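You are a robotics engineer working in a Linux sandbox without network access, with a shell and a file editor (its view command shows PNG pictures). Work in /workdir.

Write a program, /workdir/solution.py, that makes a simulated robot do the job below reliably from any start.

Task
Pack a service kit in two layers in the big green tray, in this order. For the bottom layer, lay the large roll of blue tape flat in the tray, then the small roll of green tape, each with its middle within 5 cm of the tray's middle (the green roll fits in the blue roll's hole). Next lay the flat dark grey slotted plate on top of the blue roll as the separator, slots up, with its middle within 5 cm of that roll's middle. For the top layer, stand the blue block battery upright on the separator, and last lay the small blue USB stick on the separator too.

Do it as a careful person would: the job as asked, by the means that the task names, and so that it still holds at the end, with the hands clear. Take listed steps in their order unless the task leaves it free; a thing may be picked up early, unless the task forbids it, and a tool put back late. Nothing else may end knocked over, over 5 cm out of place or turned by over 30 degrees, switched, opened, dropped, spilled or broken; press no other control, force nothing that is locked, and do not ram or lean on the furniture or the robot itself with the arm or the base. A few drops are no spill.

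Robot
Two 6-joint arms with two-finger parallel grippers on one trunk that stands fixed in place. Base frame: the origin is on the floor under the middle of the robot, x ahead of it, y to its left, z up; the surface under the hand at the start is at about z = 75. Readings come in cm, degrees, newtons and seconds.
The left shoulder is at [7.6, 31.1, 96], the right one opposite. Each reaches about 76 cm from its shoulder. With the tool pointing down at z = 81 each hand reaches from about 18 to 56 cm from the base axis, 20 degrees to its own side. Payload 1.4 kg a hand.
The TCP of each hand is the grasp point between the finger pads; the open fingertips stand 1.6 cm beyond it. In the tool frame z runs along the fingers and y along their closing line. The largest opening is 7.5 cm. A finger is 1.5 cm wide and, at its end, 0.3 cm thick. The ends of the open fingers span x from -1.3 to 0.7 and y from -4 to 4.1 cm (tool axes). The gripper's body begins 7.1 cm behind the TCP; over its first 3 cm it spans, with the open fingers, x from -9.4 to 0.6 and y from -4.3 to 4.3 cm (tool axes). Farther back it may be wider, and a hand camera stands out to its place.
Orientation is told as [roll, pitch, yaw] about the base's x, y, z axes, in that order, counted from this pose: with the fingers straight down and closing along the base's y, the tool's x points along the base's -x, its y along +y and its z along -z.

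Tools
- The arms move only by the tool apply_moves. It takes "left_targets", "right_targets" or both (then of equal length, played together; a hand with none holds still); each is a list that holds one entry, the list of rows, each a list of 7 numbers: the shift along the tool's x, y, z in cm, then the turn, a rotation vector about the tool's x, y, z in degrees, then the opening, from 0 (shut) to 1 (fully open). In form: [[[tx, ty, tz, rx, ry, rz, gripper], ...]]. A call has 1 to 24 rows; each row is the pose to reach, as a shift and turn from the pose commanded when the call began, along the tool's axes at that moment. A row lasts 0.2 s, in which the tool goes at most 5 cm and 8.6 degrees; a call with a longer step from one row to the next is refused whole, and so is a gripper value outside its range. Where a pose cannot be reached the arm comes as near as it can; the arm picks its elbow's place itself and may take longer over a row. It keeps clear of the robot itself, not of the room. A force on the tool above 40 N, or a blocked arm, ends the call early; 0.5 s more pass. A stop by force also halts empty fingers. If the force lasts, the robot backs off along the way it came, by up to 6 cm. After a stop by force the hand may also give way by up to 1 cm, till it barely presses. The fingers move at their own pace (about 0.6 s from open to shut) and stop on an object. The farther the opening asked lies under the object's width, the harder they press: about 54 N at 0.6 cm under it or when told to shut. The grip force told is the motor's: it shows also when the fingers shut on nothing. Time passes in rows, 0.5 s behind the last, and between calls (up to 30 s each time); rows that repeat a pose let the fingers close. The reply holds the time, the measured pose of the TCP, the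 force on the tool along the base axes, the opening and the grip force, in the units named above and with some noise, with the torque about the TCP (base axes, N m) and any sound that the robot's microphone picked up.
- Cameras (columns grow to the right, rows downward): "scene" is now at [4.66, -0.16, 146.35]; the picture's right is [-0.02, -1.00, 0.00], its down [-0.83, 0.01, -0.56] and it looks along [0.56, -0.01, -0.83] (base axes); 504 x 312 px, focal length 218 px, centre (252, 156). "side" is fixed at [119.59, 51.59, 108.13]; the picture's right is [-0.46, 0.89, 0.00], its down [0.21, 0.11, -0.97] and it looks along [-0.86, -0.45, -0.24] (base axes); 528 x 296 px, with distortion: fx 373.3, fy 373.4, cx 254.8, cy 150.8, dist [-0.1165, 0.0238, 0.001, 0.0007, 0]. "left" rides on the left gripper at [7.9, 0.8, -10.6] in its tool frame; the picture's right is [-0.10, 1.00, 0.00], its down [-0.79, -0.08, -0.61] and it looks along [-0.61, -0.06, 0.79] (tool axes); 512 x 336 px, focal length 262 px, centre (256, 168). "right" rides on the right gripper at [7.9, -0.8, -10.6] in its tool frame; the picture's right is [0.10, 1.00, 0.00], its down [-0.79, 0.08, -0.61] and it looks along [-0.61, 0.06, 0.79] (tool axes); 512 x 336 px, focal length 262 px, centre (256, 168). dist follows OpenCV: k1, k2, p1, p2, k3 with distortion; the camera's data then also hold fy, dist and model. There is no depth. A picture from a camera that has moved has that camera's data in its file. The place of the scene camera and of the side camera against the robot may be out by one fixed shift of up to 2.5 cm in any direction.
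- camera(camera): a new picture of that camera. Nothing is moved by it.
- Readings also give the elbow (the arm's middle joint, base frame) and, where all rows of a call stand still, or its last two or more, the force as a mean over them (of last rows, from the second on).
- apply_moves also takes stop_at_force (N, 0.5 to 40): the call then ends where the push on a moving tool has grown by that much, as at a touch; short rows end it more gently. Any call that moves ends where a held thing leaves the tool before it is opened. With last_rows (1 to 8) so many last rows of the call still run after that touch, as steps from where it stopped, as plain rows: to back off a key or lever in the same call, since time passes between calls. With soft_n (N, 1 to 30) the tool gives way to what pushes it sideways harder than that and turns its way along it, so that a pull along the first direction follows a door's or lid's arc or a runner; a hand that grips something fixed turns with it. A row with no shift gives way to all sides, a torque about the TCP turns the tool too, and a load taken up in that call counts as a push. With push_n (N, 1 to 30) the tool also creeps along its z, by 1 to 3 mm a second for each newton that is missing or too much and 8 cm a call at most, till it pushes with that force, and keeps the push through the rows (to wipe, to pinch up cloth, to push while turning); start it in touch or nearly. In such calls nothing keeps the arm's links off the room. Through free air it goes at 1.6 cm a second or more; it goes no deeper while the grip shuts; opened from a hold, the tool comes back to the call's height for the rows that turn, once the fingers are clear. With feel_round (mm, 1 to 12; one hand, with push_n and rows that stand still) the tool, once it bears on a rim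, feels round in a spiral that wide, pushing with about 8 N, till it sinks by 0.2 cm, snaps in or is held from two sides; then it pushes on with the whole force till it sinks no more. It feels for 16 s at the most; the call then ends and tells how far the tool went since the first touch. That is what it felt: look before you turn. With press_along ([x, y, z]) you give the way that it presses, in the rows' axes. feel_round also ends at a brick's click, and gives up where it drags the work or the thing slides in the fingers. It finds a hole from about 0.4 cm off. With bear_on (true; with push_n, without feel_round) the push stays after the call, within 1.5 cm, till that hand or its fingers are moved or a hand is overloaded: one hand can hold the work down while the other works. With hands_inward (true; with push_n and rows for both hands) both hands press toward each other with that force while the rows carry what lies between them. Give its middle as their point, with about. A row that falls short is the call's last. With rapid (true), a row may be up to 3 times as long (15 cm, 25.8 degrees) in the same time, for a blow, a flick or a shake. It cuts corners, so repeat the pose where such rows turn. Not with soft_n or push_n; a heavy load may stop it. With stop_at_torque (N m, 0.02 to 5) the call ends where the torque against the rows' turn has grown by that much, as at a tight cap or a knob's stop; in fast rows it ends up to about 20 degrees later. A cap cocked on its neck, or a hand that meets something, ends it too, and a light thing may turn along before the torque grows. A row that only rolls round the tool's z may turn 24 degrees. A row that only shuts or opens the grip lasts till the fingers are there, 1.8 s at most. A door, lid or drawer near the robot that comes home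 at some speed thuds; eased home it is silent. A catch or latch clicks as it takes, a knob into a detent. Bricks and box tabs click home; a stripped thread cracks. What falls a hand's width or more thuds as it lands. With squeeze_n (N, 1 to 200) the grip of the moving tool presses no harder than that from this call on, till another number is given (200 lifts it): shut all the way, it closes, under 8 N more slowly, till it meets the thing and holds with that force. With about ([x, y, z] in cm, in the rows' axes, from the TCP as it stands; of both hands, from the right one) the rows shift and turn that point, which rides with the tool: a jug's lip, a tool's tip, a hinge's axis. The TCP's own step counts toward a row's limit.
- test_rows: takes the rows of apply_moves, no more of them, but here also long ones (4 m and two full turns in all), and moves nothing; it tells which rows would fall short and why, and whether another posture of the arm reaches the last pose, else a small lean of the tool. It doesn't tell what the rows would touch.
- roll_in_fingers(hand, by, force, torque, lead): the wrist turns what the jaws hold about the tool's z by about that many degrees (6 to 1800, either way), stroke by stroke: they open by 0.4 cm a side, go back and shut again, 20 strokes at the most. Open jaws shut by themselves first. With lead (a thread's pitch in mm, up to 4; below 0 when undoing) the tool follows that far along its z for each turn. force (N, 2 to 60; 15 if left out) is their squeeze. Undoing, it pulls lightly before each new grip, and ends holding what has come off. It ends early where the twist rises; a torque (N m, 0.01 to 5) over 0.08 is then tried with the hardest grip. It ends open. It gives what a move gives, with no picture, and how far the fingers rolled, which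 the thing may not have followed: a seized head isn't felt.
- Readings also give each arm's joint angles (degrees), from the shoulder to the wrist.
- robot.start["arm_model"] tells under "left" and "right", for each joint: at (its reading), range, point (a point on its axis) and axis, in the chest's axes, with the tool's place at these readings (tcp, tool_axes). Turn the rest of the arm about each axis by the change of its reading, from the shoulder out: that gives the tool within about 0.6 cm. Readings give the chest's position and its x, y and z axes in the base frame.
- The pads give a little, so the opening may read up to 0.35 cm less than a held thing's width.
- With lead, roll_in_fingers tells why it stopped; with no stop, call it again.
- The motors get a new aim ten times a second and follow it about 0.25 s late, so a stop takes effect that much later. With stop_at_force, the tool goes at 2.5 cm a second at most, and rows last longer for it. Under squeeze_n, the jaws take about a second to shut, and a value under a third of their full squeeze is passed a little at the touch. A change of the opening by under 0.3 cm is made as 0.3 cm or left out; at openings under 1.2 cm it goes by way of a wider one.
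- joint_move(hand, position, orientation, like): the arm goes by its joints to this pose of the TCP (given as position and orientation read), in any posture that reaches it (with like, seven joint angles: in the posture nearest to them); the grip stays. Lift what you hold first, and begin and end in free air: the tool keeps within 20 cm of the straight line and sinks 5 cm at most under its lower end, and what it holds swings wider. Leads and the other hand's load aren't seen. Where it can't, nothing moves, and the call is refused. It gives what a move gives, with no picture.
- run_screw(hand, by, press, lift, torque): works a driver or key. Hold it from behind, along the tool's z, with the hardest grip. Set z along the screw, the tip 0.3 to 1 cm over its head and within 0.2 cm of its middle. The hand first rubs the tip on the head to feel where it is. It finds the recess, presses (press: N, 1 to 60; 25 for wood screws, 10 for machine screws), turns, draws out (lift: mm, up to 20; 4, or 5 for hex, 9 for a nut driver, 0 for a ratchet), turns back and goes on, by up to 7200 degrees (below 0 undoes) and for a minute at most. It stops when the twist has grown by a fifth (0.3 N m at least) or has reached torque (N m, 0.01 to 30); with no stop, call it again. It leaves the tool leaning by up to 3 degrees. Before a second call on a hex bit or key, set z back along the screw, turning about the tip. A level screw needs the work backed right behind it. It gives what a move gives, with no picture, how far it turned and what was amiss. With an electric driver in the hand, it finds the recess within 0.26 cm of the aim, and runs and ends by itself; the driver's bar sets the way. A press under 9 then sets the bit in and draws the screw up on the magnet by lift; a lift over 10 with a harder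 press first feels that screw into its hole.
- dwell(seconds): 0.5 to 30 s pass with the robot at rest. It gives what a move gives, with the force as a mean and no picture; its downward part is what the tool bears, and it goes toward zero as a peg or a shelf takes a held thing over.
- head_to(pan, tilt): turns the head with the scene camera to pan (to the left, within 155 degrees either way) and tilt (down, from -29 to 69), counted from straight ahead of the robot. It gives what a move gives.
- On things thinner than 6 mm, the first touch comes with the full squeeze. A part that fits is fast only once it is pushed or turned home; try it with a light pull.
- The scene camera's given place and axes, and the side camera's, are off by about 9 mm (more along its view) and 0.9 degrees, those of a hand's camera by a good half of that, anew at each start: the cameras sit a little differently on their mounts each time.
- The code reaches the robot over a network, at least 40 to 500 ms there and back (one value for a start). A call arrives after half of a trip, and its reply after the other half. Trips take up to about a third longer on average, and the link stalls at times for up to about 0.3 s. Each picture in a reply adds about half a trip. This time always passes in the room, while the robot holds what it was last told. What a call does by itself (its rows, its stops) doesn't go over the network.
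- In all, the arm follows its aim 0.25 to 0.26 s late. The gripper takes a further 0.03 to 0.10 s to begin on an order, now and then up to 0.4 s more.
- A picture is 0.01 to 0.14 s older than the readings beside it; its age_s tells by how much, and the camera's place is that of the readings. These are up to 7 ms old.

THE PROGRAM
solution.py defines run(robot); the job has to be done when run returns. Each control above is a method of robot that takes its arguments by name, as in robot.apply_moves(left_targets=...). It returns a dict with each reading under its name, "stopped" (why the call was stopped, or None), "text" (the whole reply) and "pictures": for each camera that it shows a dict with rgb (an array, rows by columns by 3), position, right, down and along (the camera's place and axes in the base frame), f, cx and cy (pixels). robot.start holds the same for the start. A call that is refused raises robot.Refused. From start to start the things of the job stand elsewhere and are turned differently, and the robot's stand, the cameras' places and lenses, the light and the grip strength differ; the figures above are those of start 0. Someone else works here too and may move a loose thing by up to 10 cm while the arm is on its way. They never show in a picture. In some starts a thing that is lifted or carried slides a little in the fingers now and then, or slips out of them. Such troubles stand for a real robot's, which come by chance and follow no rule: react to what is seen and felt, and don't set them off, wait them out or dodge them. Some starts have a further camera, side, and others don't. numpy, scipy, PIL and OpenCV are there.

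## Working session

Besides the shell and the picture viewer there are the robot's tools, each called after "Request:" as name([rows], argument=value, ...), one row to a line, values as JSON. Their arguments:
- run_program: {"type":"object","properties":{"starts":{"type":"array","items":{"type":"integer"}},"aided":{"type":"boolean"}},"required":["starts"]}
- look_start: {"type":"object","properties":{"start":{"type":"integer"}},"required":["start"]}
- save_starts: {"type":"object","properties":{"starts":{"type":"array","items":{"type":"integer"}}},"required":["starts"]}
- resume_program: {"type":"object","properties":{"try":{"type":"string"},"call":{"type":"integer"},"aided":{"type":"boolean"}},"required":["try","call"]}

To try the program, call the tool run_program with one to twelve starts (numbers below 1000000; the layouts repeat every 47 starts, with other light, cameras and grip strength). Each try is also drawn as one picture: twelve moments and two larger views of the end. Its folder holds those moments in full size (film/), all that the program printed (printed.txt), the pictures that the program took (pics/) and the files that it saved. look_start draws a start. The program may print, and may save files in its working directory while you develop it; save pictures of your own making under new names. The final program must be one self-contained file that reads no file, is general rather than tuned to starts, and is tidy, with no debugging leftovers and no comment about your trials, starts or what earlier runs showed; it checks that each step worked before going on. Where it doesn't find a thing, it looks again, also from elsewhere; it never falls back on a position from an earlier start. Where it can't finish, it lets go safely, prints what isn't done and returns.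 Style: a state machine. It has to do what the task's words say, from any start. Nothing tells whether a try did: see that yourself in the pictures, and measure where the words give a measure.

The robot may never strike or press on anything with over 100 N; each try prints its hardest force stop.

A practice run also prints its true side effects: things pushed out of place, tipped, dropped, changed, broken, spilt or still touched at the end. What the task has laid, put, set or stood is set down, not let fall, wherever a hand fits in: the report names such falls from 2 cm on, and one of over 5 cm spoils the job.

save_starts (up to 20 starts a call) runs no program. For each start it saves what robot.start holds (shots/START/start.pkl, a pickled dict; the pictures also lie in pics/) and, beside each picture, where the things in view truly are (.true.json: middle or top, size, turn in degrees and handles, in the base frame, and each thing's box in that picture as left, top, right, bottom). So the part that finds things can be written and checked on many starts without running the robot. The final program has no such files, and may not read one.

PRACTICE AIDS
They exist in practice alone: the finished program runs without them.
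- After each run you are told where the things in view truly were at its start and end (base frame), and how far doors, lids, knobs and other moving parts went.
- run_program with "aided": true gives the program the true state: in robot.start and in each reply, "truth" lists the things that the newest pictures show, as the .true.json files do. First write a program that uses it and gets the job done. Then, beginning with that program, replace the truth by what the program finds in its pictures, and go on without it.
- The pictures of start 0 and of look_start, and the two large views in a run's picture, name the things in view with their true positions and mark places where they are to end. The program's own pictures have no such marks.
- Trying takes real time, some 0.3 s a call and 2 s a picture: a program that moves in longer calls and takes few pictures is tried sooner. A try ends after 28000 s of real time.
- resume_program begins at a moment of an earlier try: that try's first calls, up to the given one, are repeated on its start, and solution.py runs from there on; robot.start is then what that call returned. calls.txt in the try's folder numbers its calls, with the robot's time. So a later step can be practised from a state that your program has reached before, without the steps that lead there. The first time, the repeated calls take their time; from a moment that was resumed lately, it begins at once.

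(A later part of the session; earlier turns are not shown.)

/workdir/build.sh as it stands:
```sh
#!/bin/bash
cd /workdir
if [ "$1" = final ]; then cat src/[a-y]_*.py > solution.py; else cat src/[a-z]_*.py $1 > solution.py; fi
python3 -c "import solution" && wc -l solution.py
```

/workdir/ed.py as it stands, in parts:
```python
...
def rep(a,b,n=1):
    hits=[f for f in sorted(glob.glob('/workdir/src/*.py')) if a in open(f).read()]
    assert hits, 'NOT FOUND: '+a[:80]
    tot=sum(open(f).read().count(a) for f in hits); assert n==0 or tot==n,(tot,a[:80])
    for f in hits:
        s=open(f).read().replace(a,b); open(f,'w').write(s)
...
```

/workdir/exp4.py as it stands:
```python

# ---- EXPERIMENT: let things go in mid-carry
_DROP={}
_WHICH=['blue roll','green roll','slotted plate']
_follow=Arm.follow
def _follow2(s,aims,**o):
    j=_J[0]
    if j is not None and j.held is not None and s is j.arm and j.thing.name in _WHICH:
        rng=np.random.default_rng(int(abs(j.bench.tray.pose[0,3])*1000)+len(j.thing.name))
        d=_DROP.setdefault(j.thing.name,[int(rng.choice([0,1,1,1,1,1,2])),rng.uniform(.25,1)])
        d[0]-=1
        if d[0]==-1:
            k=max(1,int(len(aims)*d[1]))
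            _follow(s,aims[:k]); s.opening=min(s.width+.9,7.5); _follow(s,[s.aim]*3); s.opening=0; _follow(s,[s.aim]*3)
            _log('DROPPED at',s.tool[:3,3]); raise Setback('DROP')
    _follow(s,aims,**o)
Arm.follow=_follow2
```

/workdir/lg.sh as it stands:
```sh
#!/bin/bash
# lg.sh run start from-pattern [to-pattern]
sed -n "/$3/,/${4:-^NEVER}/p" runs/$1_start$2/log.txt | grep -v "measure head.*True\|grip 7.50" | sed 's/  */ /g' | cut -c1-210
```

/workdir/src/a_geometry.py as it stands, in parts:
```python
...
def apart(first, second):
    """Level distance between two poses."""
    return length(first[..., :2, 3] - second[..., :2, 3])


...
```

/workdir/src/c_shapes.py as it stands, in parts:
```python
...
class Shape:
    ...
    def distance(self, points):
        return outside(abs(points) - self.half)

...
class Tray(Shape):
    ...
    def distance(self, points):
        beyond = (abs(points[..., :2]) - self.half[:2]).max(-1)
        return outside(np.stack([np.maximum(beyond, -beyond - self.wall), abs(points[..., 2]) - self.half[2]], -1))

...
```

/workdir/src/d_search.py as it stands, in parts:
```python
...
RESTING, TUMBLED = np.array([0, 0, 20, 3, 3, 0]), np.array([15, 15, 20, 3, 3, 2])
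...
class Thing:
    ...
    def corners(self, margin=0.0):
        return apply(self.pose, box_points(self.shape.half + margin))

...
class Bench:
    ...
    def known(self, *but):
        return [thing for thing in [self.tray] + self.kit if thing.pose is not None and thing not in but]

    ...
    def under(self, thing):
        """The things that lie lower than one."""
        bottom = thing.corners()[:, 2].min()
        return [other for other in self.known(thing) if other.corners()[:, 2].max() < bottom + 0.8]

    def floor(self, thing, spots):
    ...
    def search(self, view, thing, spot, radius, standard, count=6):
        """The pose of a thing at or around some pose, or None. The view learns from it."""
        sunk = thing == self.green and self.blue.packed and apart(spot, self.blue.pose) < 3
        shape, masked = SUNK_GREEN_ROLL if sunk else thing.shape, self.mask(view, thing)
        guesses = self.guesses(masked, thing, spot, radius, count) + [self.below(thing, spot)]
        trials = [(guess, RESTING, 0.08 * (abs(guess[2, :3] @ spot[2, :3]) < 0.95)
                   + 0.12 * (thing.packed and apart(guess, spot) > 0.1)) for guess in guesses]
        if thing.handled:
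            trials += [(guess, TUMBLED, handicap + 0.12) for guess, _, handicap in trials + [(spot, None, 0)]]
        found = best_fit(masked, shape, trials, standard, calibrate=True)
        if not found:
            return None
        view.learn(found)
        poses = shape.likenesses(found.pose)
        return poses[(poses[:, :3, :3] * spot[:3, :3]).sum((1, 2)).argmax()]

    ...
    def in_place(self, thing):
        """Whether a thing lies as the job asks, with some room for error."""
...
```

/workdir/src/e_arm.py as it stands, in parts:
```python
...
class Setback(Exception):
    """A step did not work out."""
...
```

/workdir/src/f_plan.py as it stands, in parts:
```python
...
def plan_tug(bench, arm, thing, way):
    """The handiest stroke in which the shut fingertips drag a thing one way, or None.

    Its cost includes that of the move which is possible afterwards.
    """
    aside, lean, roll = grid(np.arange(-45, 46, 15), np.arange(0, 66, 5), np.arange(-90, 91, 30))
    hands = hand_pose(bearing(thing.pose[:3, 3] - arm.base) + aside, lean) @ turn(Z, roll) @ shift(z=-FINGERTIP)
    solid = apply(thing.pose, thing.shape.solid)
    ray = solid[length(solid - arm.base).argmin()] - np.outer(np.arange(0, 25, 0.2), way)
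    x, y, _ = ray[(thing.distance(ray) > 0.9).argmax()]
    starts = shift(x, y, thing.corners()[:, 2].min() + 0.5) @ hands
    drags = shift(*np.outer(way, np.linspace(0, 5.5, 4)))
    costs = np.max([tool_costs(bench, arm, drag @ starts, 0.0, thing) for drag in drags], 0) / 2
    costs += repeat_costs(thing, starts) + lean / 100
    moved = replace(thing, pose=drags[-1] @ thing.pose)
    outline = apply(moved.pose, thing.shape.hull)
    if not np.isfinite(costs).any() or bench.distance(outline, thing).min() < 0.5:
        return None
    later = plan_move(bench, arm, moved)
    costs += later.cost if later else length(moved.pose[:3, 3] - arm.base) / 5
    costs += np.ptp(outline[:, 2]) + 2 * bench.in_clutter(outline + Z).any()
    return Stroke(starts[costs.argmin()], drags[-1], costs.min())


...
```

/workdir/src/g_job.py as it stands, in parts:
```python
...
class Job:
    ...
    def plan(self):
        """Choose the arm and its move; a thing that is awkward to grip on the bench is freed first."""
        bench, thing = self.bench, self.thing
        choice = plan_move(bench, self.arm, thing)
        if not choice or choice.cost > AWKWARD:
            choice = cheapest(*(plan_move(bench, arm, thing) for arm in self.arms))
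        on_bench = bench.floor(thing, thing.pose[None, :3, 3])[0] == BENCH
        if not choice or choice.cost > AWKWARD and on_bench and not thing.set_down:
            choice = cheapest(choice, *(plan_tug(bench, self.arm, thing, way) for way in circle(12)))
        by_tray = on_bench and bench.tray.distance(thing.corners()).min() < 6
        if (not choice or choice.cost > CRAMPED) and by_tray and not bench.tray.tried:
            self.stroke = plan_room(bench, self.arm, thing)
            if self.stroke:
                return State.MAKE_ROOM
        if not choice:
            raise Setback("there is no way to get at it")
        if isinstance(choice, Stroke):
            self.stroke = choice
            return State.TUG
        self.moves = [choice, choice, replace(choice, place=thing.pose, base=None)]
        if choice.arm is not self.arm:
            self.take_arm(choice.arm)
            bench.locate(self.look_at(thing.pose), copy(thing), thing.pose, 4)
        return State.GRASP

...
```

```bash
cd /workdir && ./lg.sh 019 101 'SURVEY green' | grep -v "SURVEY\|INSPECT\|RECOVER" | sed -n 1,150p | grep -n "" | sed -n 18,130p
```

```text
18:[125] grip 2.12 2.11
19:[126] VERIFY green roll
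20:[131] measure hand blue roll True 1.00/1.0/0.99/0 [46.27 -0.21 76.65] yaw -46 tilt 0 ERR [ 0.37 -0.41 0.05] yaw 138 truetilt 0
21:[131] measure hand green roll True 0.95/1.0/1.00/0 [45.86 -0.33 76.35] yaw -16 tilt 0 ERR [ 0.36 -0.33 0.05] yaw -45 truetilt 180
22:[136] measure hand slotted plate True 1.00/0.9/0.91/0 [ 38.48 -36.73 75.5 ] yaw -45 tilt 0 ERR [ 0.08 -0.03 -0. ] yaw -180 truetilt 0
23:[136] PLAN slotted plate
24:[136] plan right cost 1.67 lean 10.00 w 4.80 open 6.70 skew 0.00 q [-12.62 29.64 118.7 23.15 95.5 31.44] [36.56 61.4 52.68 55.91 90.27 0.11] place [0. 0. 1.75]
25:[136] GRASP slotted plate
26:[140] confirm slotted plate True 0.99/0.7/0.60/0 [ 38.41 -36.89 75.5 ] yaw -45 tilt 0 ERR [ 0.01 -0.19 -0. ] yaw -180 truetilt 0
27:[141] settle [-0.07 -0.05 -0.07]
28:[142] settle [0.04 0.04 0.07]
29:[146] touch [-0.07 0.24 -0.18 -0.07 -0.03 0.06]
30:[147] grip 0.00 4.82
31:[147] CARRY slotted plate
32:[151] DROPPED at [ 48.65 -17.08 87.54]
33:[151] PRINT slotted plate, carry: DROP
34:[158] measure hand slotted plate True 0.90/0.9/0.53/0 [ 49.1 -18.09 80.75] yaw -2 tilt 28 ERR [0.2 0.21 0.15] yaw 179 truetilt 27
35:[158] PLAN slotted plate
36:[158] tug cost 13.31 [ 45.46 -18.23 76.94] [-2.75 -4.76 0. ] lean 15.00 [13.67 41.74 97.39 28.05 82.42 -1.13]
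37:[158] TUG slotted plate
38:[162] confirm slotted plate True 0.91/0.7/0.62/0 [ 48.96 -17.96 80.62] yaw -1 tilt 28 ERR [0.06 0.34 0.02] yaw 180 truetilt 27
39:[163] PRINT slotted plate, tug: the right arm does not follow its aim
40:[170] measure hand slotted plate True 0.89/1.0/0.94/0 [ 49.06 -18. 80.25] yaw -2 tilt 28 ERR [ 0.06 0.3 -0.35] yaw 179 truetilt 27
41:[170] PLAN slotted plate
42:[170] tug cost 13.26 [ 48.73 -18.17 76.5 ] [-4.76 -2.75 0. ] lean 15.00 [12.75 47.89 86.26 33.13 82.12 -2.31]
43:[170] TUG slotted plate
44:[174] confirm slotted plate True 0.86/0.6/0.51/0 [ 49.07 -18.1 80.22] yaw -2 tilt 28 ERR [ 0.07 0.2 -0.38] yaw 179 truetilt 27
45:[175] PRINT slotted plate, tug: the right arm does not follow its aim
46:[182] measure hand slotted plate True 0.95/0.9/0.89/0 [ 49.16 -18.21 80.33] yaw -2 tilt 27 ERR [ 0.06 0.19 -0.27] yaw 179 truetilt 27
47:[182] PLAN slotted plate
48:[182] tug cost 13.22 [ 48.9 -18.44 76.61] [-4.76 -2.75 0. ] lean 15.00 [ 9.87 50.54 81.71 38. 78.63 10.13]
49:[182] TUG slotted plate
50:[186] confirm slotted plate True 0.91/0.7/0.56/0 [ 49.1 -18.19 80.25] yaw -2 tilt 27 ERR [-0. 0.21 -0.35] yaw 179 truetilt 27
51:[187] PRINT slotted plate, tug: the right arm does not follow its aim
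52:[194] measure hand slotted plate True 0.89/0.9/0.64/0 [ 49.27 -18.33 80.33] yaw -2 tilt 27 ERR [ 0.17 0.07 -0.27] yaw 179 truetilt 27
53:[194] PLAN slotted plate
54:[194] tug cost 13.20 [ 45.8 -18.34 76.63] [-2.75 -4.76 0. ] lean 15.00 [10.69 44.51 93.06 32.47 78.74 11.08]
55:[194] TUG slotted plate
56:[198] confirm slotted plate True 0.92/0.8/0.63/0 [ 49.12 -18.16 80.18] yaw -2 tilt 27 ERR [ 0.02 0.24 -0.42] yaw 179 truetilt 27
57:[199] PRINT slotted plate, tug: the right arm does not follow its aim
58:[206] measure hand slotted plate True 0.94/1.0/0.94/0 [ 49.23 -18.31 80.13] yaw -2 tilt 27 ERR [ 0.13 0.09 -0.37] yaw 179 truetilt 27
59:[206] PLAN slotted plate
60:[206] tug cost 13.23 [ 43.78 -18.26 76.43] [-0. -5.5 0. ] lean 20.00 [ 9.78 36.64 109.62 17.11 78.59 25.77]
61:[206] TUG slotted plate
62:[210] confirm slotted plate True 0.99/0.7/0.76/0 [ 49.29 -18.26 80.07] yaw -2 tilt 27 ERR [ 0.09 0.24 -0.43] yaw 179 truetilt 27
63:[211] PRINT slotted plate, tug: the right arm does not follow its aim
64:[218] measure hand slotted plate True 0.94/0.9/0.91/12 [ 49.7 -20.02 80.09] yaw -3 tilt 22 ERR [ 0.4 -1.52 -0.41] yaw 178 truetilt 27
65:[218] PLAN slotted plate
66:[218] plan right cost 2.14 lean 24.06 w 4.80 open 6.70 skew 0.00 q [ 2.2 41.86 87.61 36.49 64.78 8.85] [35.87 57.13 60.11 51.43 84.08 -8.06] place [0. 0. 1.75]
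67:[218] GRASP slotted plate
68:[222] confirm slotted plate True 0.89/0.6/0.63/6 [ 49.54 -18.72 80.09] yaw -1 tilt 22 ERR [ 0.24 -0.22 -0.41] yaw 180 truetilt 27
69:[224] settle [-0.04 0.2 0.15]
70:[226] settle [-0.06 -0.16 -0.12]
71:[229] touch [ 0.16 0.52 0.3 -0.22 0.06 0.03]
72:[230] grip 0.00 4.82
73:[230] CARRY slotted plate
74:[233] SET_DOWN slotted plate
75:[235] heldfit 0.93/0.8/0.58/0 d [-0.44 -0.63 0.36 0.11 0.16 -0.01] [46.35 -0.19 81.66] yaw 44 tilt 1 ERR [0.85 0.31 0.46] yaw -179 truetilt 4
76:[236] settle [ 0.03 -0.02 0.16]
77:[238] heldfit 0.93/0.8/0.58/0 d [-0.06 0.04 0.03 0.01 0.01 -0. ] [46.21 -0.19 79.35] yaw 44 tilt 0 ERR [0.91 0.31 0.45] yaw -179 truetilt 4
78:[241] settle [ 0. 0.03 -0.18]
79:[249] touch [-0.11 -0.46 0.12 0.03 0.1 0.65]
80:[250] grip 6.42 6.41
81:[251] VERIFY slotted plate
82:[256] measure hand slotted plate True 0.95/1.0/0.87/0 [46.82 -1.5 78.83] yaw 44 tilt 4 ERR [ 1.52 -0.9 0.43] yaw -179 truetilt 0
83:[256] PRINT slotted plate, verify: it is not seen to lie as it should
84:[258] measure head blue roll False none None
85:[258] measure head green roll False none None
86:[261] measure hand slotted plate True 0.97/0.9/0.89/0 [46.53 -1.38 78.23] yaw 44 tilt 4 ERR [ 1.23 -0.78 -0.17] yaw -179 truetilt 0
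87:[266] measure hand battery True 0.87/1.0/0.63/2 [ 56.43 -23.68 77.4 ] yaw 87 tilt 0 ERR [ 0.03 -0.68 0. ] yaw -174 truetilt 0
88:[266] PLAN battery
89:[266] plan right cost 1.09 lean 15.00 w 2.60 open 5.20 skew 0.00 q [ 5.97 55.7 66.28 42.09 88.58 9.92] [38.57 57.92 53.85 53.37 88.88 -5. ] place [3. 1.75 2.9 ]
90:[266] GRASP battery
91:[270] confirm battery True 0.89/1.0/0.77/3 [ 56.29 -23.5 77.4 ] yaw 91 tilt 0 ERR [-0.11 -0.5 0. ] yaw -170 truetilt 0
92:[271] settle [0.07 0.2 0.04]
93:[272] settle [-0.18 -0.05 -0.13]
94:[273] grip 0.00 2.60
95:[273] CARRY battery
96:[276] SET_DOWN battery
97:[278] heldfit 1.00/0.5/0.80/0 d [-0.08 -0.26 -0.73 -0. -0.13 -0.17] [47.18 1.8 82.92] yaw 133 tilt 5 ERR [0.48 0.1 0.12] yaw -178 truetilt 4
98:[278] measure hand slotted plate True 0.99/0.4/0.58/11 [45.46 -0.47 78.4 ] yaw 44 tilt 0 ERR [0.16 0.13 0. ] yaw -179 truetilt 0
99:[280] settle [-0.09 0.01 0.07]
100:[282] heldfit 0.97/0.5/0.84/0 d [ 0.06 -0.09 -0.83 0.02 0.04 -0.06] [46.49 2.91 82.34] yaw 134 tilt 0 ERR [-0.01 0.11 0.14] yaw -177 truetilt 2
101:[282] measure hand slotted plate True 0.97/0.4/0.52/0 [45.44 -0.37 78.4 ] yaw 44 tilt 0 ERR [0.14 0.23 0. ] yaw -179 truetilt 0
102:[284] settle [ 0.07 -0. 0.11]
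103:[289] touch [ 0.34 -0.4 -0.31 0.02 0.07 0.07]
104:[290] grip 4.19 4.19
105:[291] VERIFY battery
106:[296] measure hand slotted plate True 0.93/0.6/0.66/0 [45.43 -0.52 78.4 ] yaw 44 tilt 0 ERR [0.13 0.08 0. ] yaw -179 truetilt 0
107:[296] measure hand battery True 1.00/1.0/0.83/0 [46.5 3.04 81.3 ] yaw 133 tilt 0 ERR [0.1 0.14 0. ] yaw -179 truetilt 0
108:[301] measure hand USB stick True 1.00/1.0/0.91/0 [ 59.79 -22.62 75.45] yaw -87 tilt 0 ERR [-0.11 -0.02 0.05] yaw 1 truetilt 0
109:[301] PLAN USB stick
110:[301] plan right cost 3.32 lean 20.00 w 5.80 open 7.50 skew 0.00 q [ 7.86 62.28 58.58 38.45 91.3 5.46] [40.96 45.4 81.04 33.84 96.22 19.36] place [-0.27 2.85 0.95]
111:[301] GRASP USB stick
112:[305] confirm USB stick True 1.00/1.0/0.92/0 [ 59.83 -22.91 75.45] yaw -87 tilt 0 ERR [-0.07 -0.31 0.05] yaw 1 truetilt 0
113:[306] settle [ 0.05 -0.04 0.16]
114:[307] settle [-0.13 0.08 -0.2 ]
115:[312] touch [-0.15 0.12 -0.38 -0.12 -0.04 -0.08]
116:[313] grip 0.00 5.68
117:[313] CARRY USB stick
118:[316] SET_DOWN USB stick
119:[318] heldfit 0.92/0.9/0.74/0 d [-0.2 0.02 0.93 0.08 -0. -0.01] [43.54 1.42 82.89] yaw -67 tilt 1 ERR [-0.06 0.12 0.09] yaw 2 truetilt 1
120:[318] measure hand slotted plate True 0.94/0.6/0.63/1 [45.41 -0.07 78.4 ] yaw 44 tilt 0 ERR [0.11 0.53 0. ] yaw -179 truetilt 0
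121:[323] settle [0.26 0.09 0.46]
122:[325] heldfit 1.00/0.9/0.78/0 d [ 0.43 -0.34 -0.43 -0.19 -0.06 0.12] [42.79 1.64 80.22] yaw -69 tilt 0 ERR [-0.31 0.24 0.42] yaw 2 truetilt 1
123:[325] measure hand slotted plate True 0.97/0.6/0.60/0 [45.44 -0. 78.4 ] yaw 44 tilt 0 ERR [0.14 0.6 0. ] yaw -179 truetilt 0
124:[329] settle [-0.05 0. -0.12]
125:[334] touch [ 0.26 -0.37 0.09 0.17 0.18 0.3 ]
126:[335] grip 7.27 7.27
127:[336] VERIFY USB stick
128:[341] measure hand slotted plate True 0.86/0.9/0.70/0 [45.55 -0.07 78.4 ] yaw 44 tilt 0 ERR [0.25 0.43 0. ] yaw -179 truetilt 0
129:[341] measure hand battery True 0.98/1.0/0.65/0 [46.57 3.38 81.3 ] yaw 133 tilt 0 ERR [0.17 0.48 0. ] yaw -179 truetilt 0
130:[341] measure hand USB stick True 1.00/0.8/0.88/0 [43.88 2.66 79.35] yaw -64 tilt 0 ERR [ 0.18 0.36 -0.05] yaw -0 truetilt 0
```

View /workdir/runs/019_start101/film.png

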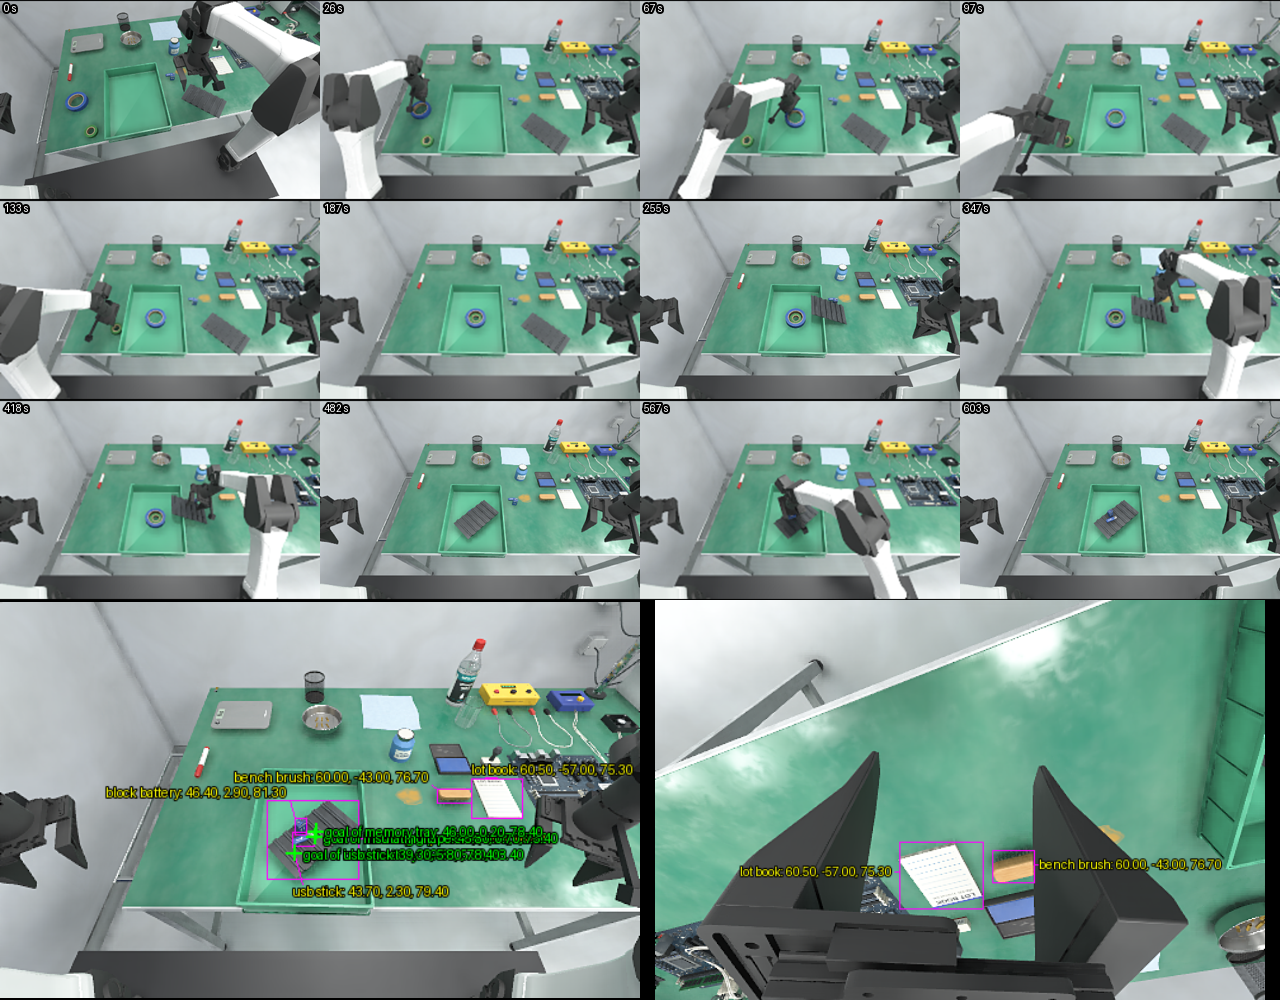

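```bash
cd /workdir && ./lg.sh 019 103 'INSPECT green' 'INSPECT slotted' | grep -v "SURVEY\|INSPECT\|RECOVER" | cut -c1-190; ./lg.sh 019 109 'SET_DOWN battery' 'INSPECT USB' | grep -v "SURVEY\|INSPECT\|RECOVER" | cut -c1-190
```

```text
[62] measure hand green roll True 1.00/1.0/1.00/0 [41.47 29.77 75.95] yaw 0 tilt 0 ERR [0.07 0.07 0.05] yaw -135 truetilt 0
[62] PLAN green roll
[62] plan left cost 0.07 lean 15.00 w 1.40 open 3.00 skew 0.00 q [ 3.99 27.68 120.26 15.01 90.31 4.36] [42.5 52.09 75.02 35.86 88.08 -3.95] place [ 0. -0. -0.3]
[62] GRASP green roll
[66] confirm green roll True 1.00/1.0/0.93/0 [41.39 29.57 75.95] yaw 0 tilt 0 ERR [-0.01 -0.13 0.05] yaw -135 truetilt 0
[67] settle [0.04 0.03 0.01]
[68] settle [ 0.03 -0.04 -0.01]
[69] grip 0.00 1.38
[69] CARRY green roll
[73] DROPPED at [45.07 9.08 87.65]
[73] PRINT green roll, carry: DROP
[80] measure hand green roll True 0.97/1.0/1.00/0 [46.09 9.65 76.35] yaw -0 tilt 0 ERR [ 0.09 -0.05 0.05] yaw 146 truetilt 180
[80] PLAN green roll
[80] plan left cost 0.24 lean 15.00 w 1.40 open 3.00 skew 0.00 q [30.43 43.24 91.6 27.95 89.81 0.97] [42.64 52.19 74.84 35.81 88.55 -3.71] place [ 0. -0. -0.3]
[80] GRASP green roll
[84] confirm green roll True 0.95/1.0/0.94/0 [46.06 9.76 76.35] yaw 0 tilt 0 ERR [0.06 0.06 0.05] yaw 146 truetilt 180
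[85] settle [-0.02 0.05 0.1 ]
[86] settle [-0.08 0.03 -0.03]
[87] grip 0.00 1.45
[87] CARRY green roll
[90] SET_DOWN green roll
[92] heldfit 0.82/0.7/0.76/0 d [ 0.17 -0.66 0.02 -0.1 -0.01 -0.01] [44.21 -1.34 82.33] yaw -17 tilt 1 ERR [ 0.01 -0.24 0.03] yaw 145 truetilt 179
[92] measure hand blue roll True 1.00/0.4/0.52/0 [52.02 -4.12 76.65] yaw -2 tilt 0 ERR [ 0.12 -0.12 0.05] yaw 121 truetilt 0
[92] PRINT green roll, set_down: the blue roll is not where it was
[93] CARRY green roll
[93] PRINT green roll, carry: the left arm does not reach there
[94] CARRY green roll
[97] SET_DOWN green roll
[99] heldfit 0.95/0.7/0.74/0 d [-0.38 -0.16 -0.01 0.03 -0.02 -0.02] [46.22 9.4 79.67] yaw -0 tilt 1 ERR [ 0.22 0. -0.03] yaw 147 truetilt 180
[100] settle [0.03 0.03 0.1 ]
[102] heldfit 0.94/0.7/0.75/0 d [ 0.39 0.35 -0. -0.03 0.01 0.03] [46.03 9.63 77.46] yaw -0 tilt 0 ERR [ 0.13 0.03 -0.04] yaw 146 truetilt 180
[103] settle [0.02 0.05 0.04]
[109] touch [-0.02 0.06 0.12 0.06 -0. -0.09]
[110] grip 2.16 2.14
[111] VERIFY green roll
[116] measure hand green roll True 0.98/1.0/1.00/0 [45.78 9.65 76.35] yaw 0 tilt 0 ERR [0.18 0.05 0.05] yaw 148 truetilt 180
[121] measure hand blue roll True 1.00/1.0/1.00/0 [51.72 -3.89 76.65] yaw -2 tilt 0 ERR [-0.18 0.11 0.05] yaw 121 truetilt 0
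[121] PLAN blue roll
[121] plan right cost 0.06 lean 15.00 w 1.80 open 4.40 skew 0.00 q [34.6 65.24 49.77 50.63 91.24 6.59] [42.23 50. 79.2 36.34 89.47 -0.07] place [ 0. 0. -1.85]
[121] GRASP blue roll
[125] confirm blue roll True 1.00/0.8/0.85/0 [51.61 -3.73 76.65] yaw -2 tilt 0 ERR [-0.29 0.27 0.05] yaw 121 truetilt 0
[126] settle [0.04 0.05 0.34]
[127] settle [-0.01 -0.01 -0.16]
[128] grip 0.00 1.84
[128] CARRY blue roll
[131] SET_DOWN blue roll
[133] heldfit 1.00/0.8/0.84/0 d [-0.04 -0.13 -0. -0.1 0.03 0. ] [43.94 -1.4 79.8 ] yaw 12 tilt 0 ERR [-0.16 0.2 0. ] yaw 121 truetilt 0
[136] settle [ 0.04 -0.02 -0. ]
[138] heldfit 1.00/0.8/0.84/0 d [-0.01 0.06 -0. -0.01 0. 0.01] [44.02 -1.43 77.86] yaw 13 tilt 0 ERR [-0.18 0.17 -0.04] yaw 121 truetilt 0
[139] settle [-0. 0.08 -0.04]
[146] touch [ 0.16 -0.1 0.03 0.16 0.12 -0.01]
[147] grip 3.44 3.45
[148] VERIFY blue roll
[153] measure hand blue roll True 1.00/1.0/0.99/0 [44.44 -1.56 76.65] yaw 13 tilt 0 ERR [ 0.14 -0.06 0.05] yaw 121 truetilt 0
[159] measure hand green roll True 0.96/1.0/1.00/0 [45.49 9.84 76.35] yaw -0 tilt 0 ERR [-0.11 0.24 0.05] yaw 148 truetilt 180
[159] PLAN green roll
[159] plan right cost 0.55 lean 20.00 w 1.40 open 3.00 skew 0.00 q [42.97 67.06 46.5 47.49 93.88 13.21] [33.46 46.31 86.51 27.84 91.34 6.12] place [ 0. 0. -0.3]
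[159] GRASP green roll
[163] confirm green roll True 1.00/1.0/0.91/0 [45.65 9.66 76.35] yaw -0 tilt 0 ERR [0.05 0.06 0.05] yaw 148 truetilt 180
[164] settle [-0.12 -0.05 -0.06]
[165] settle [-0.03 -0.01 -0.07]
[166] grip 0.00 1.43
[166] CARRY green roll
[169] SET_DOWN green roll
[171] heldfit 0.92/0.6/0.79/0 d [ 0.64 0.18 0.04 -0.04 -0.1 -0.08] [44.56 -1.58 82.25] yaw -2 tilt 1 ERR [ 0.06 0.02 -0.15] yaw 147 truetilt 179
[171] measure hand blue roll True 1.00/0.5/0.62/0 [44.43 -1.38 76.65] yaw 13 tilt 0 ERR [0.13 0.12 0.05] yaw 121 truetilt 0
[173] settle [0.05 0.03 0.14]
[175] heldfit 0.90/0.6/0.75/0 d [ 0.08 0.27 0.01 0.01 0.01 -0.01] [44.17 -1.03 79.9 ] yaw -2 tilt 1 ERR [-0.03 0.27 0. ] yaw 147 truetilt 180
[175] measure hand blue roll True 1.00/0.6/0.65/0 [44.3 -1.17 76.65] yaw 13 tilt 0 ERR [0. 0.33 0.05] yaw 121 truetilt 0
[177] settle [ 0. -0.06 0.02]
[195] touch [ 0.15 0.01 -0.26 0.03 -0.01 -0.07]
[196] grip 2.11 2.12
[197] VERIFY green roll
[202] measure hand blue roll True 1.00/1.0/0.99/0 [44.26 -1.29 76.65] yaw 13 tilt 0 ERR [-0.04 0.31 0.05] yaw 121 truetilt 0
[202] measure hand green roll True 0.97/1.0/1.00/0 [43.84 -1.08 76.35] yaw -2 tilt 0 ERR [-0.06 0.32 0.05] yaw 150 truetilt 180
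[213] SET_DOWN battery
[215] heldfit 0.97/0.6/0.92/0 d [-1. -0.49 -3.24 0.15 0.39 -0.25] [42.23 13.1 84.37] yaw 60 tilt 1 ERR [-0.07 1.2 -0.03] yaw -4 truetilt 2
[215] measure hand slotted plate True 0.98/0.4/0.42/6 [41.76 9.95 78.4 ] yaw 63 tilt 0 ERR [-0.04 0.55 0. ] yaw 178 truetilt 0
[218] settle [ 0.06 -0.02 0.16]
[220] heldfit 0.97/0.6/0.92/0 d [-0.49 -0.14 -0.68 0.03 0.13 -0.06] [41.51 13.56 82.27] yaw 63 tilt 1 ERR [ 0.41 1.26 -0.43] yaw -5 truetilt 0
[220] measure hand slotted plate True 0.99/0.5/0.49/0 [41.83 9.89 78.4 ] yaw 63 tilt 0 ERR [0.03 0.49 0. ] yaw 178 truetilt 0
[222] settle [ 0.02 -0.01 0. ]
[230] touch [ 0.31 -0.48 -0.04 0.03 0.11 -0.45]
[231] grip 3.25 3.25
[232] VERIFY battery
[237] measure hand slotted plate True 0.93/0.6/0.70/1 [41.92 9.35 78.4 ] yaw 65 tilt 0 ERR [ 0.12 -0.05 0. ] yaw 180 truetilt 0
[237] measure hand battery True 1.00/1.0/0.96/0 [41.34 12.22 81.3 ] yaw 68 tilt 0 ERR [0.14 0.02 0. ] yaw 0 truetilt 0
[237] PRINT battery, verify: it is not seen to lie as it should
[244] measure hand battery True 0.97/1.0/0.94/0 [41.22 11.94 81.3 ] yaw 66 tilt 0 ERR [ 0.02 -0.26 0. ] yaw -2 truetilt 0
```

```bash
cd /workdir && cat ed.py && cat > /tmp/e1.py <<'EOF'
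import sys; sys.path.insert(0,'/workdir')
from ed import *
rep('''        """The things that lie lower than one."""
        bottom = thing.corners()[:, 2].min()
        return [other for other in self.known(thing) if other.corners()[:, 2].max() < bottom + 0.8]
''','''        """The things that lie lower than one, or on which the plate may lean."""
        bottom = thing.corners()[:, 2].min()
        return [other for other in self.known(thing)
                if other.corners()[:, 2].max() < bottom + 0.8 or thing == self.plate and other.shape.large]
''')
rep('''    x, y, _ = ray[(thing.distance(ray) > 0.9).argmax()]
''','''    x, y, _ = ray[(thing.distance(ray + np.arange(-10, 10, 0.5)[:, None, None] * Z).min(0) > 0.9).argmax()]
''')
rep('''        trials = [(guess, RESTING, 0.08 * (abs(guess[2, :3] @ spot[2, :3]) < 0.95)
                   + 0.12 * (thing.packed and apart(guess, spot) > 0.1)) for guess in guesses]
        if thing.handled:
            trials += [(guess, TUMBLED, handicap + 0.12) for guess, _, handicap in trials + [(spot, None, 0)]]
''','''        trials = [(spot, TUMBLED, 0.12)] if thing.handled else []
        for guess in guesses:
            tipped, moved = abs(guess[2, :3] @ spot[2, :3]) < 0.95, apart(guess, spot) > 0.1
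            handicap = 0.08 * tipped + 0.12 * (thing.packed and moved)
            if abs(guess[2, :3]).max() > 0.99:
                trials.append((guess, RESTING, handicap))
            if thing.handled:
                trials.append((guess, TUMBLED, handicap + 0.12))
''')
rep('''        if not choice:
            raise Setback("there is no way to get at it")
''','''        if not choice:
            thing.set_down = bench.in_place(replace(thing, set_down=True))  # if it has slipped into its place, it stays
            raise Setback("there is no way to get at it")
''')
EOF
python3 /tmp/e1.py && ./build.sh exp4.py
```

```text
import glob
def rep(a,b,n=1):
    hits=[f for f in sorted(glob.glob('/workdir/src/*.py')) if a in open(f).read()]
    assert hits, 'NOT FOUND: '+a[:80]
    tot=sum(open(f).read().count(a) for f in hits); assert n==0 or tot==n,(tot,a[:80])
    for f in hits:
        s=open(f).read().replace(a,b); open(f,'w').write(s)
def between(a,b,new):
    hits=[f for f in sorted(glob.glob('/workdir/src/*.py')) if a in open(f).read()]; assert len(hits)==1,(hits,a)
    s=open(hits[0]).read(); assert s.count(a)==1,a; i=s.index(a); j=s.index(b,i+len(a)) if b else len(s); open(hits[0],'w').write(s[:i]+new+s[j:])
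1714 solution.py
```

Request:
run_program(starts=[101,102,106,111,112,114,115,116], aided=true)

```text
start 101: the program ran to its end; ended at 439 s after 269 calls; force stops 0; side effects: insulating tape was dropped, not set down; insulating tape was let fall 5 cm into its place; picture: runs/020_start101/film.png
truly, at the start (base frame, cm): masking tape middle [52.0, 32.2, 76.2], turned -136.0 degrees; pass crate top [45.8, 0.6, 75.4], turned 179.0 degrees; insulating tape middle [33.2, 24.4, 75.9], turned -38.0 degrees; memory tray middle [38.4, -36.7, 75.5], turned 135.0 degrees; block battery middle [56.4, -23.0, 77.4], turned -100.0 degrees; usb stick middle [59.9, -22.6, 75.4], turned -88.0 degrees; pass tray middle [45.8, 0.6, 78.5], turned 179.0 degrees; bench brush middle [60.0, -43.0, 76.7], turned -90.0 degrees
truly, at the end (base frame, cm): masking tape middle [45.7, 0.2, 76.6], turned 170.0 degrees; pass crate top [45.8, 0.6, 75.4], turned 179.0 degrees; insulating tape middle [46.3, 0.4, 76.3], turned -80.0 degrees; memory tray middle [46.3, -0.3, 78.4], turned -142.0 degrees; block battery middle [47.4, 2.9, 81.3], turned -52.0 degrees; usb stick middle [43.9, -1.7, 79.4], turned 153.0 degrees; bench brush middle [60.0, -43.0, 76.7], turned -90.0 degrees; lot book middle [60.5, -57.0, 75.3], turned -90.0 degrees
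truly, parts that move: parts scale tare button slides from 0 (shut) to 2 (open) mm: -0 at the start, -0 to -0 on the way, -0 at the end
1x blue roll, carry: DROP | 3x green roll, grasp: it is no longer where it was | 1x green roll, carry: DROP | 1x green roll, plan: there is no way to get at it | 1x slotted plate, carry: DROP

start 102: the program ran to its end; ended at 471 s after 319 calls; force stops 0; side effects: none; picture: runs/020_start102/film.png
truly, at the start (base frame, cm): masking tape middle [59.1, 33.4, 76.2], turned -179.0 degrees; pass crate top [57.2, 7.2, 75.4], turned -1.0 degrees; insulating tape middle [36.4, 29.7, 75.9], turned 51.0 degrees; memory tray middle [48.3, -27.8, 75.5], turned -108.0 degrees; block battery middle [51.4, -13.2, 77.4], turned -94.0 degrees; usb stick middle [65.2, -22.3, 75.4], turned -95.0 degrees; bench brush middle [65.0, -33.0, 76.7], turned -90.0 degrees; pass tray middle [57.2, 7.2, 78.5], turned -1.0 degrees
truly, at the end (base frame, cm): masking tape middle [55.4, 5.7, 76.6], turned -173.0 degrees; pass crate top [57.2, 7.2, 75.4], turned -1.0 degrees; insulating tape middle [55.2, 5.4, 76.3], turned 31.0 degrees; memory tray middle [55.6, 5.6, 78.4], turned -128.0 degrees; block battery middle [55.6, 8.9, 81.3], turned -126.0 degrees; usb stick middle [52.1, 5.7, 79.4], turned -37.0 degrees
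1x blue roll, carry: DROP | 1x green roll, grasp: it is no longer where it was | 1x green roll, carry: DROP | 1x slotted plate, carry: DROP

start 106: the program ran to its end; ended at 444 s after 298 calls; force stops 0; side effects: none; picture: runs/020_start106/film.png
truly, at the start (base frame, cm): masking tape middle [50.9, 41.3, 76.2], turned 109.0 degrees; pass crate top [44.9, 10.2, 75.4], turned 1.0 degrees; insulating tape middle [32.9, 42.5, 75.9], turned 84.0 degrees; memory tray middle [34.8, -21.3, 75.5], turned 97.0 degrees; block battery middle [46.2, -10.9, 77.4], turned -105.0 degrees; usb stick middle [56.7, -20.0, 75.4], turned -42.0 degrees; pass tray middle [44.9, 10.2, 78.5], turned 1.0 degrees
truly, at the end (base frame, cm): masking tape middle [42.8, 8.3, 76.6], turned 85.0 degrees; pass crate top [44.9, 10.2, 75.4], turned 1.0 degrees; insulating tape middle [42.9, 8.8, 76.3], turned -51.0 degrees; memory tray middle [42.7, 7.7, 78.4], turned 60.0 degrees; block battery middle [42.7, 11.3, 81.3], turned -120.0 degrees; usb stick middle [40.4, 9.3, 79.4], turned -53.0 degrees; bench brush middle [55.0, -38.0, 76.7], turned -90.0 degrees; lot book middle [55.5, -52.0, 75.3], turned -90.0 degrees; pass tray middle [44.9, 10.2, 78.5], turned 1.0 degrees
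truly, parts that move: parts scale tare button slides from 0 (shut) to 2 (open) mm: -0 at the start, -0 to -0 on the way, -0 at the end
1x blue roll, carry: stopped in row  (left hand): the held thing left the tool; the commanded | 1x blue roll, carry: DROP | 1x green roll, carry: DROP | 1x slotted plate, carry: DROP

start 111: the program ran to its end; ended at 873 s after 458 calls; force stops 0; side effects: insulating tape was dropped, not set down; insulating tape was let fall 7 cm into its place; picture: runs/020_start111/film.png
truly, at the start (base frame, cm): masking tape middle [58.3, 40.0, 76.2], turned 126.0 degrees; pass crate top [52.2, 8.3, 75.4], turned -177.0 degrees; insulating tape middle [41.6, 34.1, 75.9], turned -119.0 degrees; memory tray middle [37.4, -37.0, 75.5], turned 152.0 degrees; block battery middle [51.3, -18.5, 77.4], turned 130.0 degrees; usb stick middle [67.9, -19.7, 75.4], turned -47.0 degrees; pass tray middle [52.2, 8.3, 78.5], turned -177.0 degrees; bench brush middle [60.0, -38.0, 76.7], turned -90.0 degrees
truly, at the end (base frame, cm): masking tape middle [51.1, 6.5, 76.6], turned 86.0 degrees; pass crate top [52.2, 8.3, 75.4], turned -177.0 degrees; insulating tape middle [51.4, 6.9, 76.3], turned -128.0 degrees; memory tray middle [51.3, 7.1, 78.4], turned -84.0 degrees; block battery middle [53.0, 5.4, 81.3], turned 126.0 degrees; usb stick middle [48.9, 6.6, 79.4], turned 51.0 degrees; bench brush middle [60.0, -38.0, 76.7], turned -90.0 degrees; lot book middle [60.5, -52.0, 75.3], turned -90.0 degrees
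truly, parts that move: parts scale tare button slides from 0 (shut) to 2 (open) mm: -0 at the start, -0 to -0 on the way, -0 at the end
1x blue roll, carry: DROP | 1x green roll, carry: DROP | 1x slotted plate, carry: DROP | 1x battery, set_down: the right arm does not reach there | 1x battery, carry: the right arm does not reach there | 1x battery, carry: stopped in row  (right hand): the held thing left the tool; the commanded  | 1x battery, grasp: it is no longer where it was | 1x battery, tug: it is no longer where it was

start 112: the program ran to its end; ended at 590 s after 368 calls; force stops 0; side effects: none; picture: runs/020_start112/film.png
truly, at the start (base frame, cm): masking tape middle [53.0, 50.5, 76.2], turned 168.0 degrees; pass crate top [44.4, 7.9, 75.4], turned 99.0 degrees; insulating tape middle [26.4, 50.1, 75.9], turned -94.0 degrees; memory tray middle [30.1, -36.0, 75.5], turned 152.0 degrees; block battery middle [44.7, -23.4, 77.4], turned -87.0 degrees; usb stick middle [64.0, -22.5, 75.4], turned 1.0 degrees; pass tray middle [44.4, 7.9, 78.5], turned 99.0 degrees
truly, at the end (base frame, cm): masking tape middle [43.1, 6.0, 76.6], turned 133.0 degrees; pass crate top [44.4, 7.9, 75.4], turned 99.0 degrees; insulating tape middle [43.5, 6.5, 76.3], turned 163.0 degrees; memory tray middle [42.7, 5.5, 78.4], turned -131.0 degrees; block battery middle [43.6, 8.8, 81.3], turned 168.0 degrees; usb stick middle [42.1, 4.1, 79.4], turned 4.0 degrees; bench brush middle [55.0, -33.0, 76.7], turned -90.0 degrees; lot book middle [55.5, -47.0, 75.3], turned -90.0 degrees
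truly, parts that move: parts scale tare button slides from 0 (shut) to 2 (open) mm: -0 at the start, -0 to -0 on the way, -0 at the end
1x blue roll, carry: stopped in row  (left hand): the held thing left the tool; the commanded | 1x blue roll, carry: DROP | 1x green roll, carry: stopped in row  (left hand): the held thing left the tool; the commande | 1x green roll, carry: DROP | 1x slotted plate, carry: DROP | 1x battery, verify: it is not seen to lie as it should | 1x battery, carry: stopped in row  (left hand): the held thing left the tool; the commanded p

start 114: the program ran to its end; ended at 377 s after 231 calls; force stops 0; side effects: block battery is still touched; insulating tape was dropped, not set down; insulating tape was let fall 7 cm into its place; picture: runs/020_start114/film.png
truly, at the start (base frame, cm): masking tape middle [52.6, 48.6, 76.2], turned -119.0 degrees; pass crate top [45.5, 10.7, 75.4], turned -177.0 degrees; insulating tape middle [40.0, 36.0, 75.9], turned 77.0 degrees; memory tray middle [47.0, -23.4, 75.5], turned -169.0 degrees; block battery middle [61.4, -12.2, 77.4], turned -89.0 degrees; usb stick middle [60.7, -19.3, 75.4], turned 94.0 degrees; pass tray middle [45.5, 10.7, 78.5], turned -177.0 degrees; bench brush middle [60.0, -33.0, 76.7], turned -90.0 degrees
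truly, at the end (base frame, cm): masking tape middle [44.3, 9.0, 76.6], turned 138.0 degrees; pass crate top [45.5, 10.7, 75.4], turned -177.0 degrees; insulating tape middle [44.2, 9.5, 76.3], turned 19.0 degrees; memory tray middle [44.2, 8.6, 78.4], turned -118.0 degrees; block battery middle [47.3, 9.7, 83.1], turned -29.0 degrees; usb stick middle [60.7, -19.3, 75.4], turned 94.0 degrees; pass tray middle [45.5, 10.7, 78.5], turned -177.0 degrees; flux cleaner wick pot middle [79.0, -20.0, 79.9], turned 180.0 degrees
truly, parts that move: parts scale tare button slides from 0 (shut) to 2 (open) mm: -0 at the start, -0 to -0 on the way, -0 at the end
CRASH ^^^^^^
  File "solution.py", line 272, in match_edges
    seen = sample(view.clear, ends, cv2.INTER_NEAREST).all(1) & (view.depth(points) > 2)
           ~~~~~~^^^^^^^^^^^^^^^^^^^^^^^^^^^^^^^^^^^^^
  File "solution.py", line 242, in sample
    return cv2.remap(image, np.float32(pixels), None, way)
           ~~~~~~~~~^^^^^^^^^^^^^^^^^^^^^^^^^^^^^^^^^^^^^^
cv2.error: OpenCV(4.12.0) /io/opencv/modules/imgproc/src/imgwarp.cpp:1703: error: (-215:Assertion failed) !_map1.empty() in function 'remap'


1x blue roll, carry: DROP | 1x green roll, grasp: it is no longer where it was | 1x green roll, carry: DROP | 1x slotted plate, carry: DROP

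start 115: the program ran to its end; ended at 503 s after 281 calls; force stops 0; side effects: insulating tape was dropped, not set down; insulating tape was let fall 9 cm into its place; picture: runs/020_start115/film.png
truly, at the start (base frame, cm): masking tape middle [55.5, 35.4, 76.2], turned -125.0 degrees; pass crate top [46.9, 0.5, 75.4], turned -9.0 degrees; insulating tape middle [35.9, 29.3, 75.9], turned -134.0 degrees; memory tray middle [35.6, -37.6, 75.5], turned -170.0 degrees; block battery middle [53.4, -22.7, 77.4], turned 118.0 degrees; usb stick middle [69.9, -25.2, 75.4], turned 96.0 degrees; pass tray middle [46.9, 0.5, 78.5], turned -9.0 degrees; bench brush middle [60.0, -43.0, 76.7], turned -90.0 degrees
truly, at the end (base frame, cm): masking tape middle [46.3, 0.4, 76.6], turned -177.0 degrees; pass crate top [46.9, 0.5, 75.4], turned -9.0 degrees; insulating tape middle [46.1, 0.8, 76.3], turned -168.0 degrees; memory tray middle [46.2, -0.2, 78.4], turned -143.0 degrees; block battery middle [47.6, 3.1, 81.3], turned 127.0 degrees; usb stick middle [44.2, -0.7, 79.4], turned 99.0 degrees; bench brush middle [60.0, -43.0, 76.7], turned -90.0 degrees; lot book middle [60.5, -57.0, 75.3], turned -90.0 degrees
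truly, parts that move: parts scale tare button slides from 0 (shut) to 2 (open) mm: -0 at the start, -0 to -0 on the way, -0 at the end
1x blue roll, carry: DROP | 1x green roll, carry: DROP | 1x green roll, plan: there is no way to get at it | 1x slotted plate, carry: stopped in row  (right hand): the held thing left the tool; the comm | 1x slotted plate, carry: DROP

start 116: the program ran to its end; ended at 320 s after 213 calls; force stops 0; side effects: block battery is still touched; memory tray was let fall 5 cm into its place; picture: runs/020_start116/film.png
truly, at the start (base frame, cm): masking tape middle [54.8, 44.2, 76.2], turned 73.0 degrees; pass crate top [38.0, 11.3, 75.4], turned 96.0 degrees; insulating tape middle [28.2, 49.5, 75.9], turned 23.0 degrees; memory tray middle [32.3, -29.6, 75.5], turned 98.0 degrees; block battery middle [56.5, -13.1, 77.4], turned 44.0 degrees; usb stick middle [55.2, -24.5, 75.4], turned 29.0 degrees; pass tray middle [38.0, 11.3, 78.5], turned 96.0 degrees; bench brush middle [55.0, -33.0, 76.7], turned -90.0 degrees
truly, at the end (base frame, cm): masking tape middle [36.7, 9.7, 76.6], turned 17.0 degrees; pass crate top [38.0, 11.3, 75.4], turned 96.0 degrees; insulating tape middle [36.4, 9.4, 76.3], turned -44.0 degrees; memory tray middle [36.3, 9.2, 78.4], turned -143.0 degrees; block battery middle [38.3, 11.9, 82.9], turned 37.0 degrees; usb stick middle [55.2, -24.5, 75.4], turned 29.0 degrees; pass tray middle [38.0, 11.3, 78.5], turned 96.0 degrees
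truly, parts that move: parts scale tare button slides from 0 (shut) to 2 (open) mm: -0 at the start, -0 to -0 on the way, -0 at the end
CRASH ^^^^^^
  File "solution.py", line 272, in match_edges
    seen = sample(view.clear, ends, cv2.INTER_NEAREST).all(1) & (view.depth(points) > 2)
           ~~~~~~^^^^^^^^^^^^^^^^^^^^^^^^^^^^^^^^^^^^^
  File "solution.py", line 242, in sample
    return cv2.remap(image, np.float32(pixels), None, way)
           ~~~~~~~~~^^^^^^^^^^^^^^^^^^^^^^^^^^^^^^^^^^^^^^
cv2.error: OpenCV(4.12.0) /io/opencv/modules/imgproc/src/imgwarp.cpp:1703: error: (-215:Assertion failed) !_map1.empty() in function 'remap'


1x blue roll, carry: DROP | 1x green roll, carry: DROP | 1x slotted plate, carry: DROP
```

```bash
cd /workdir && tail -42 runs/020_start114/log.txt | cut -c1-200; tail -45 runs/020_start116/log.txt | head -12 | cut -c1-200
```

```text
    _J[0]=Job(_R(robot)); _J[0].run()
                          ~~~~~~~~~^^
  File "solution.py", line 1362, in run
    state = getattr(self, state.name.lower())()
  File "solution.py", line 1683, in f
    def f(s): _log(n.upper(),s.thing.name); return g(s)
                                                   ~^^^
  File "solution.py", line 1494, in set_down
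    goal = self.sight_place(base_in_view)
  File "solution.py", line 1582, in sight_place
    found = bench.locate(view, move.base, before, 12)
  File "solution.py", line 1654, in f
    r=g(*a,**k); after(r,*a,**k); return r
  File "solution.py", line 898, in locate
    pose = self.search(view, thing, spot, radius, thing.shape.standard, count)
  File "solution.py", line 1654, in f
    r=g(*a,**k); after(r,*a,**k); return r
  File "solution.py", line 1662, in f
    before(*a,**k); return g(*a,**k)
                           ~^^^^^^^^
  File "solution.py", line 889, in search
    found = best_fit(masked, shape, trials, standard, calibrate=True)
  File "solution.py", line 1654, in f
    r=g(*a,**k); after(r,*a,**k); return r
  File "solution.py", line 1662, in f
    before(*a,**k); return g(*a,**k)
                           ~^^^^^^^^
  File "solution.py", line 745, in best_fit
    result = fit(view, shape, guess, spread, calibrate)
  File "solution.py", line 336, in fit
    points, slope, offset, found = match_edges(trial, edges, pose, reach)
                                   ~~~~~~~~~~~^^^^^^^^^^^^^^^^^^^^^^^^^^^
  File "solution.py", line 272, in match_edges
    seen = sample(view.clear, ends, cv2.INTER_NEAREST).all(1) & (view.depth(points) > 2)
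           ~~~~~~^^^^^^^^^^^^^^^^^^^^^^^^^^^^^^^^^^^^^
  File "solution.py", line 242, in sample
    return cv2.remap(image, np.float32(pixels), None, way)
           ~~~~~~~~~^^^^^^^^^^^^^^^^^^^^^^^^^^^^^^^^^^^^^^
cv2.error: OpenCV(4.12.0) /io/opencv/modules/imgproc/src/imgwarp.cpp:1703: error: (-215:Assertion failed) !_map1.empty() in function 'remap'


[231] cpu 27.93
[213]   heldfit 0.93/0.5/0.80/0 d [ 0.21  0.16  0.81 -0.03 -0.06 -0.  ] [38.28 12.01 83.61] yaw 36 tilt 1 ERR [-0.02  0.11  0.71] yaw -1 truetilt 1
[213] Traceback (most recent call last):
  File "solution.py", line 1690, in run
    _J[0]=Job(_R(robot)); _J[0].run()
                          ~~~~~~~~~^^
  File "solution.py", line 1362, in run
    state = getattr(self, state.name.lower())()
  File "solution.py", line 1683, in f
    def f(s): _log(n.upper(),s.thing.name); return g(s)
                                                   ~^^^
  File "solution.py", line 1494, in set_down
    goal = self.sight_place(base_in_view)
```

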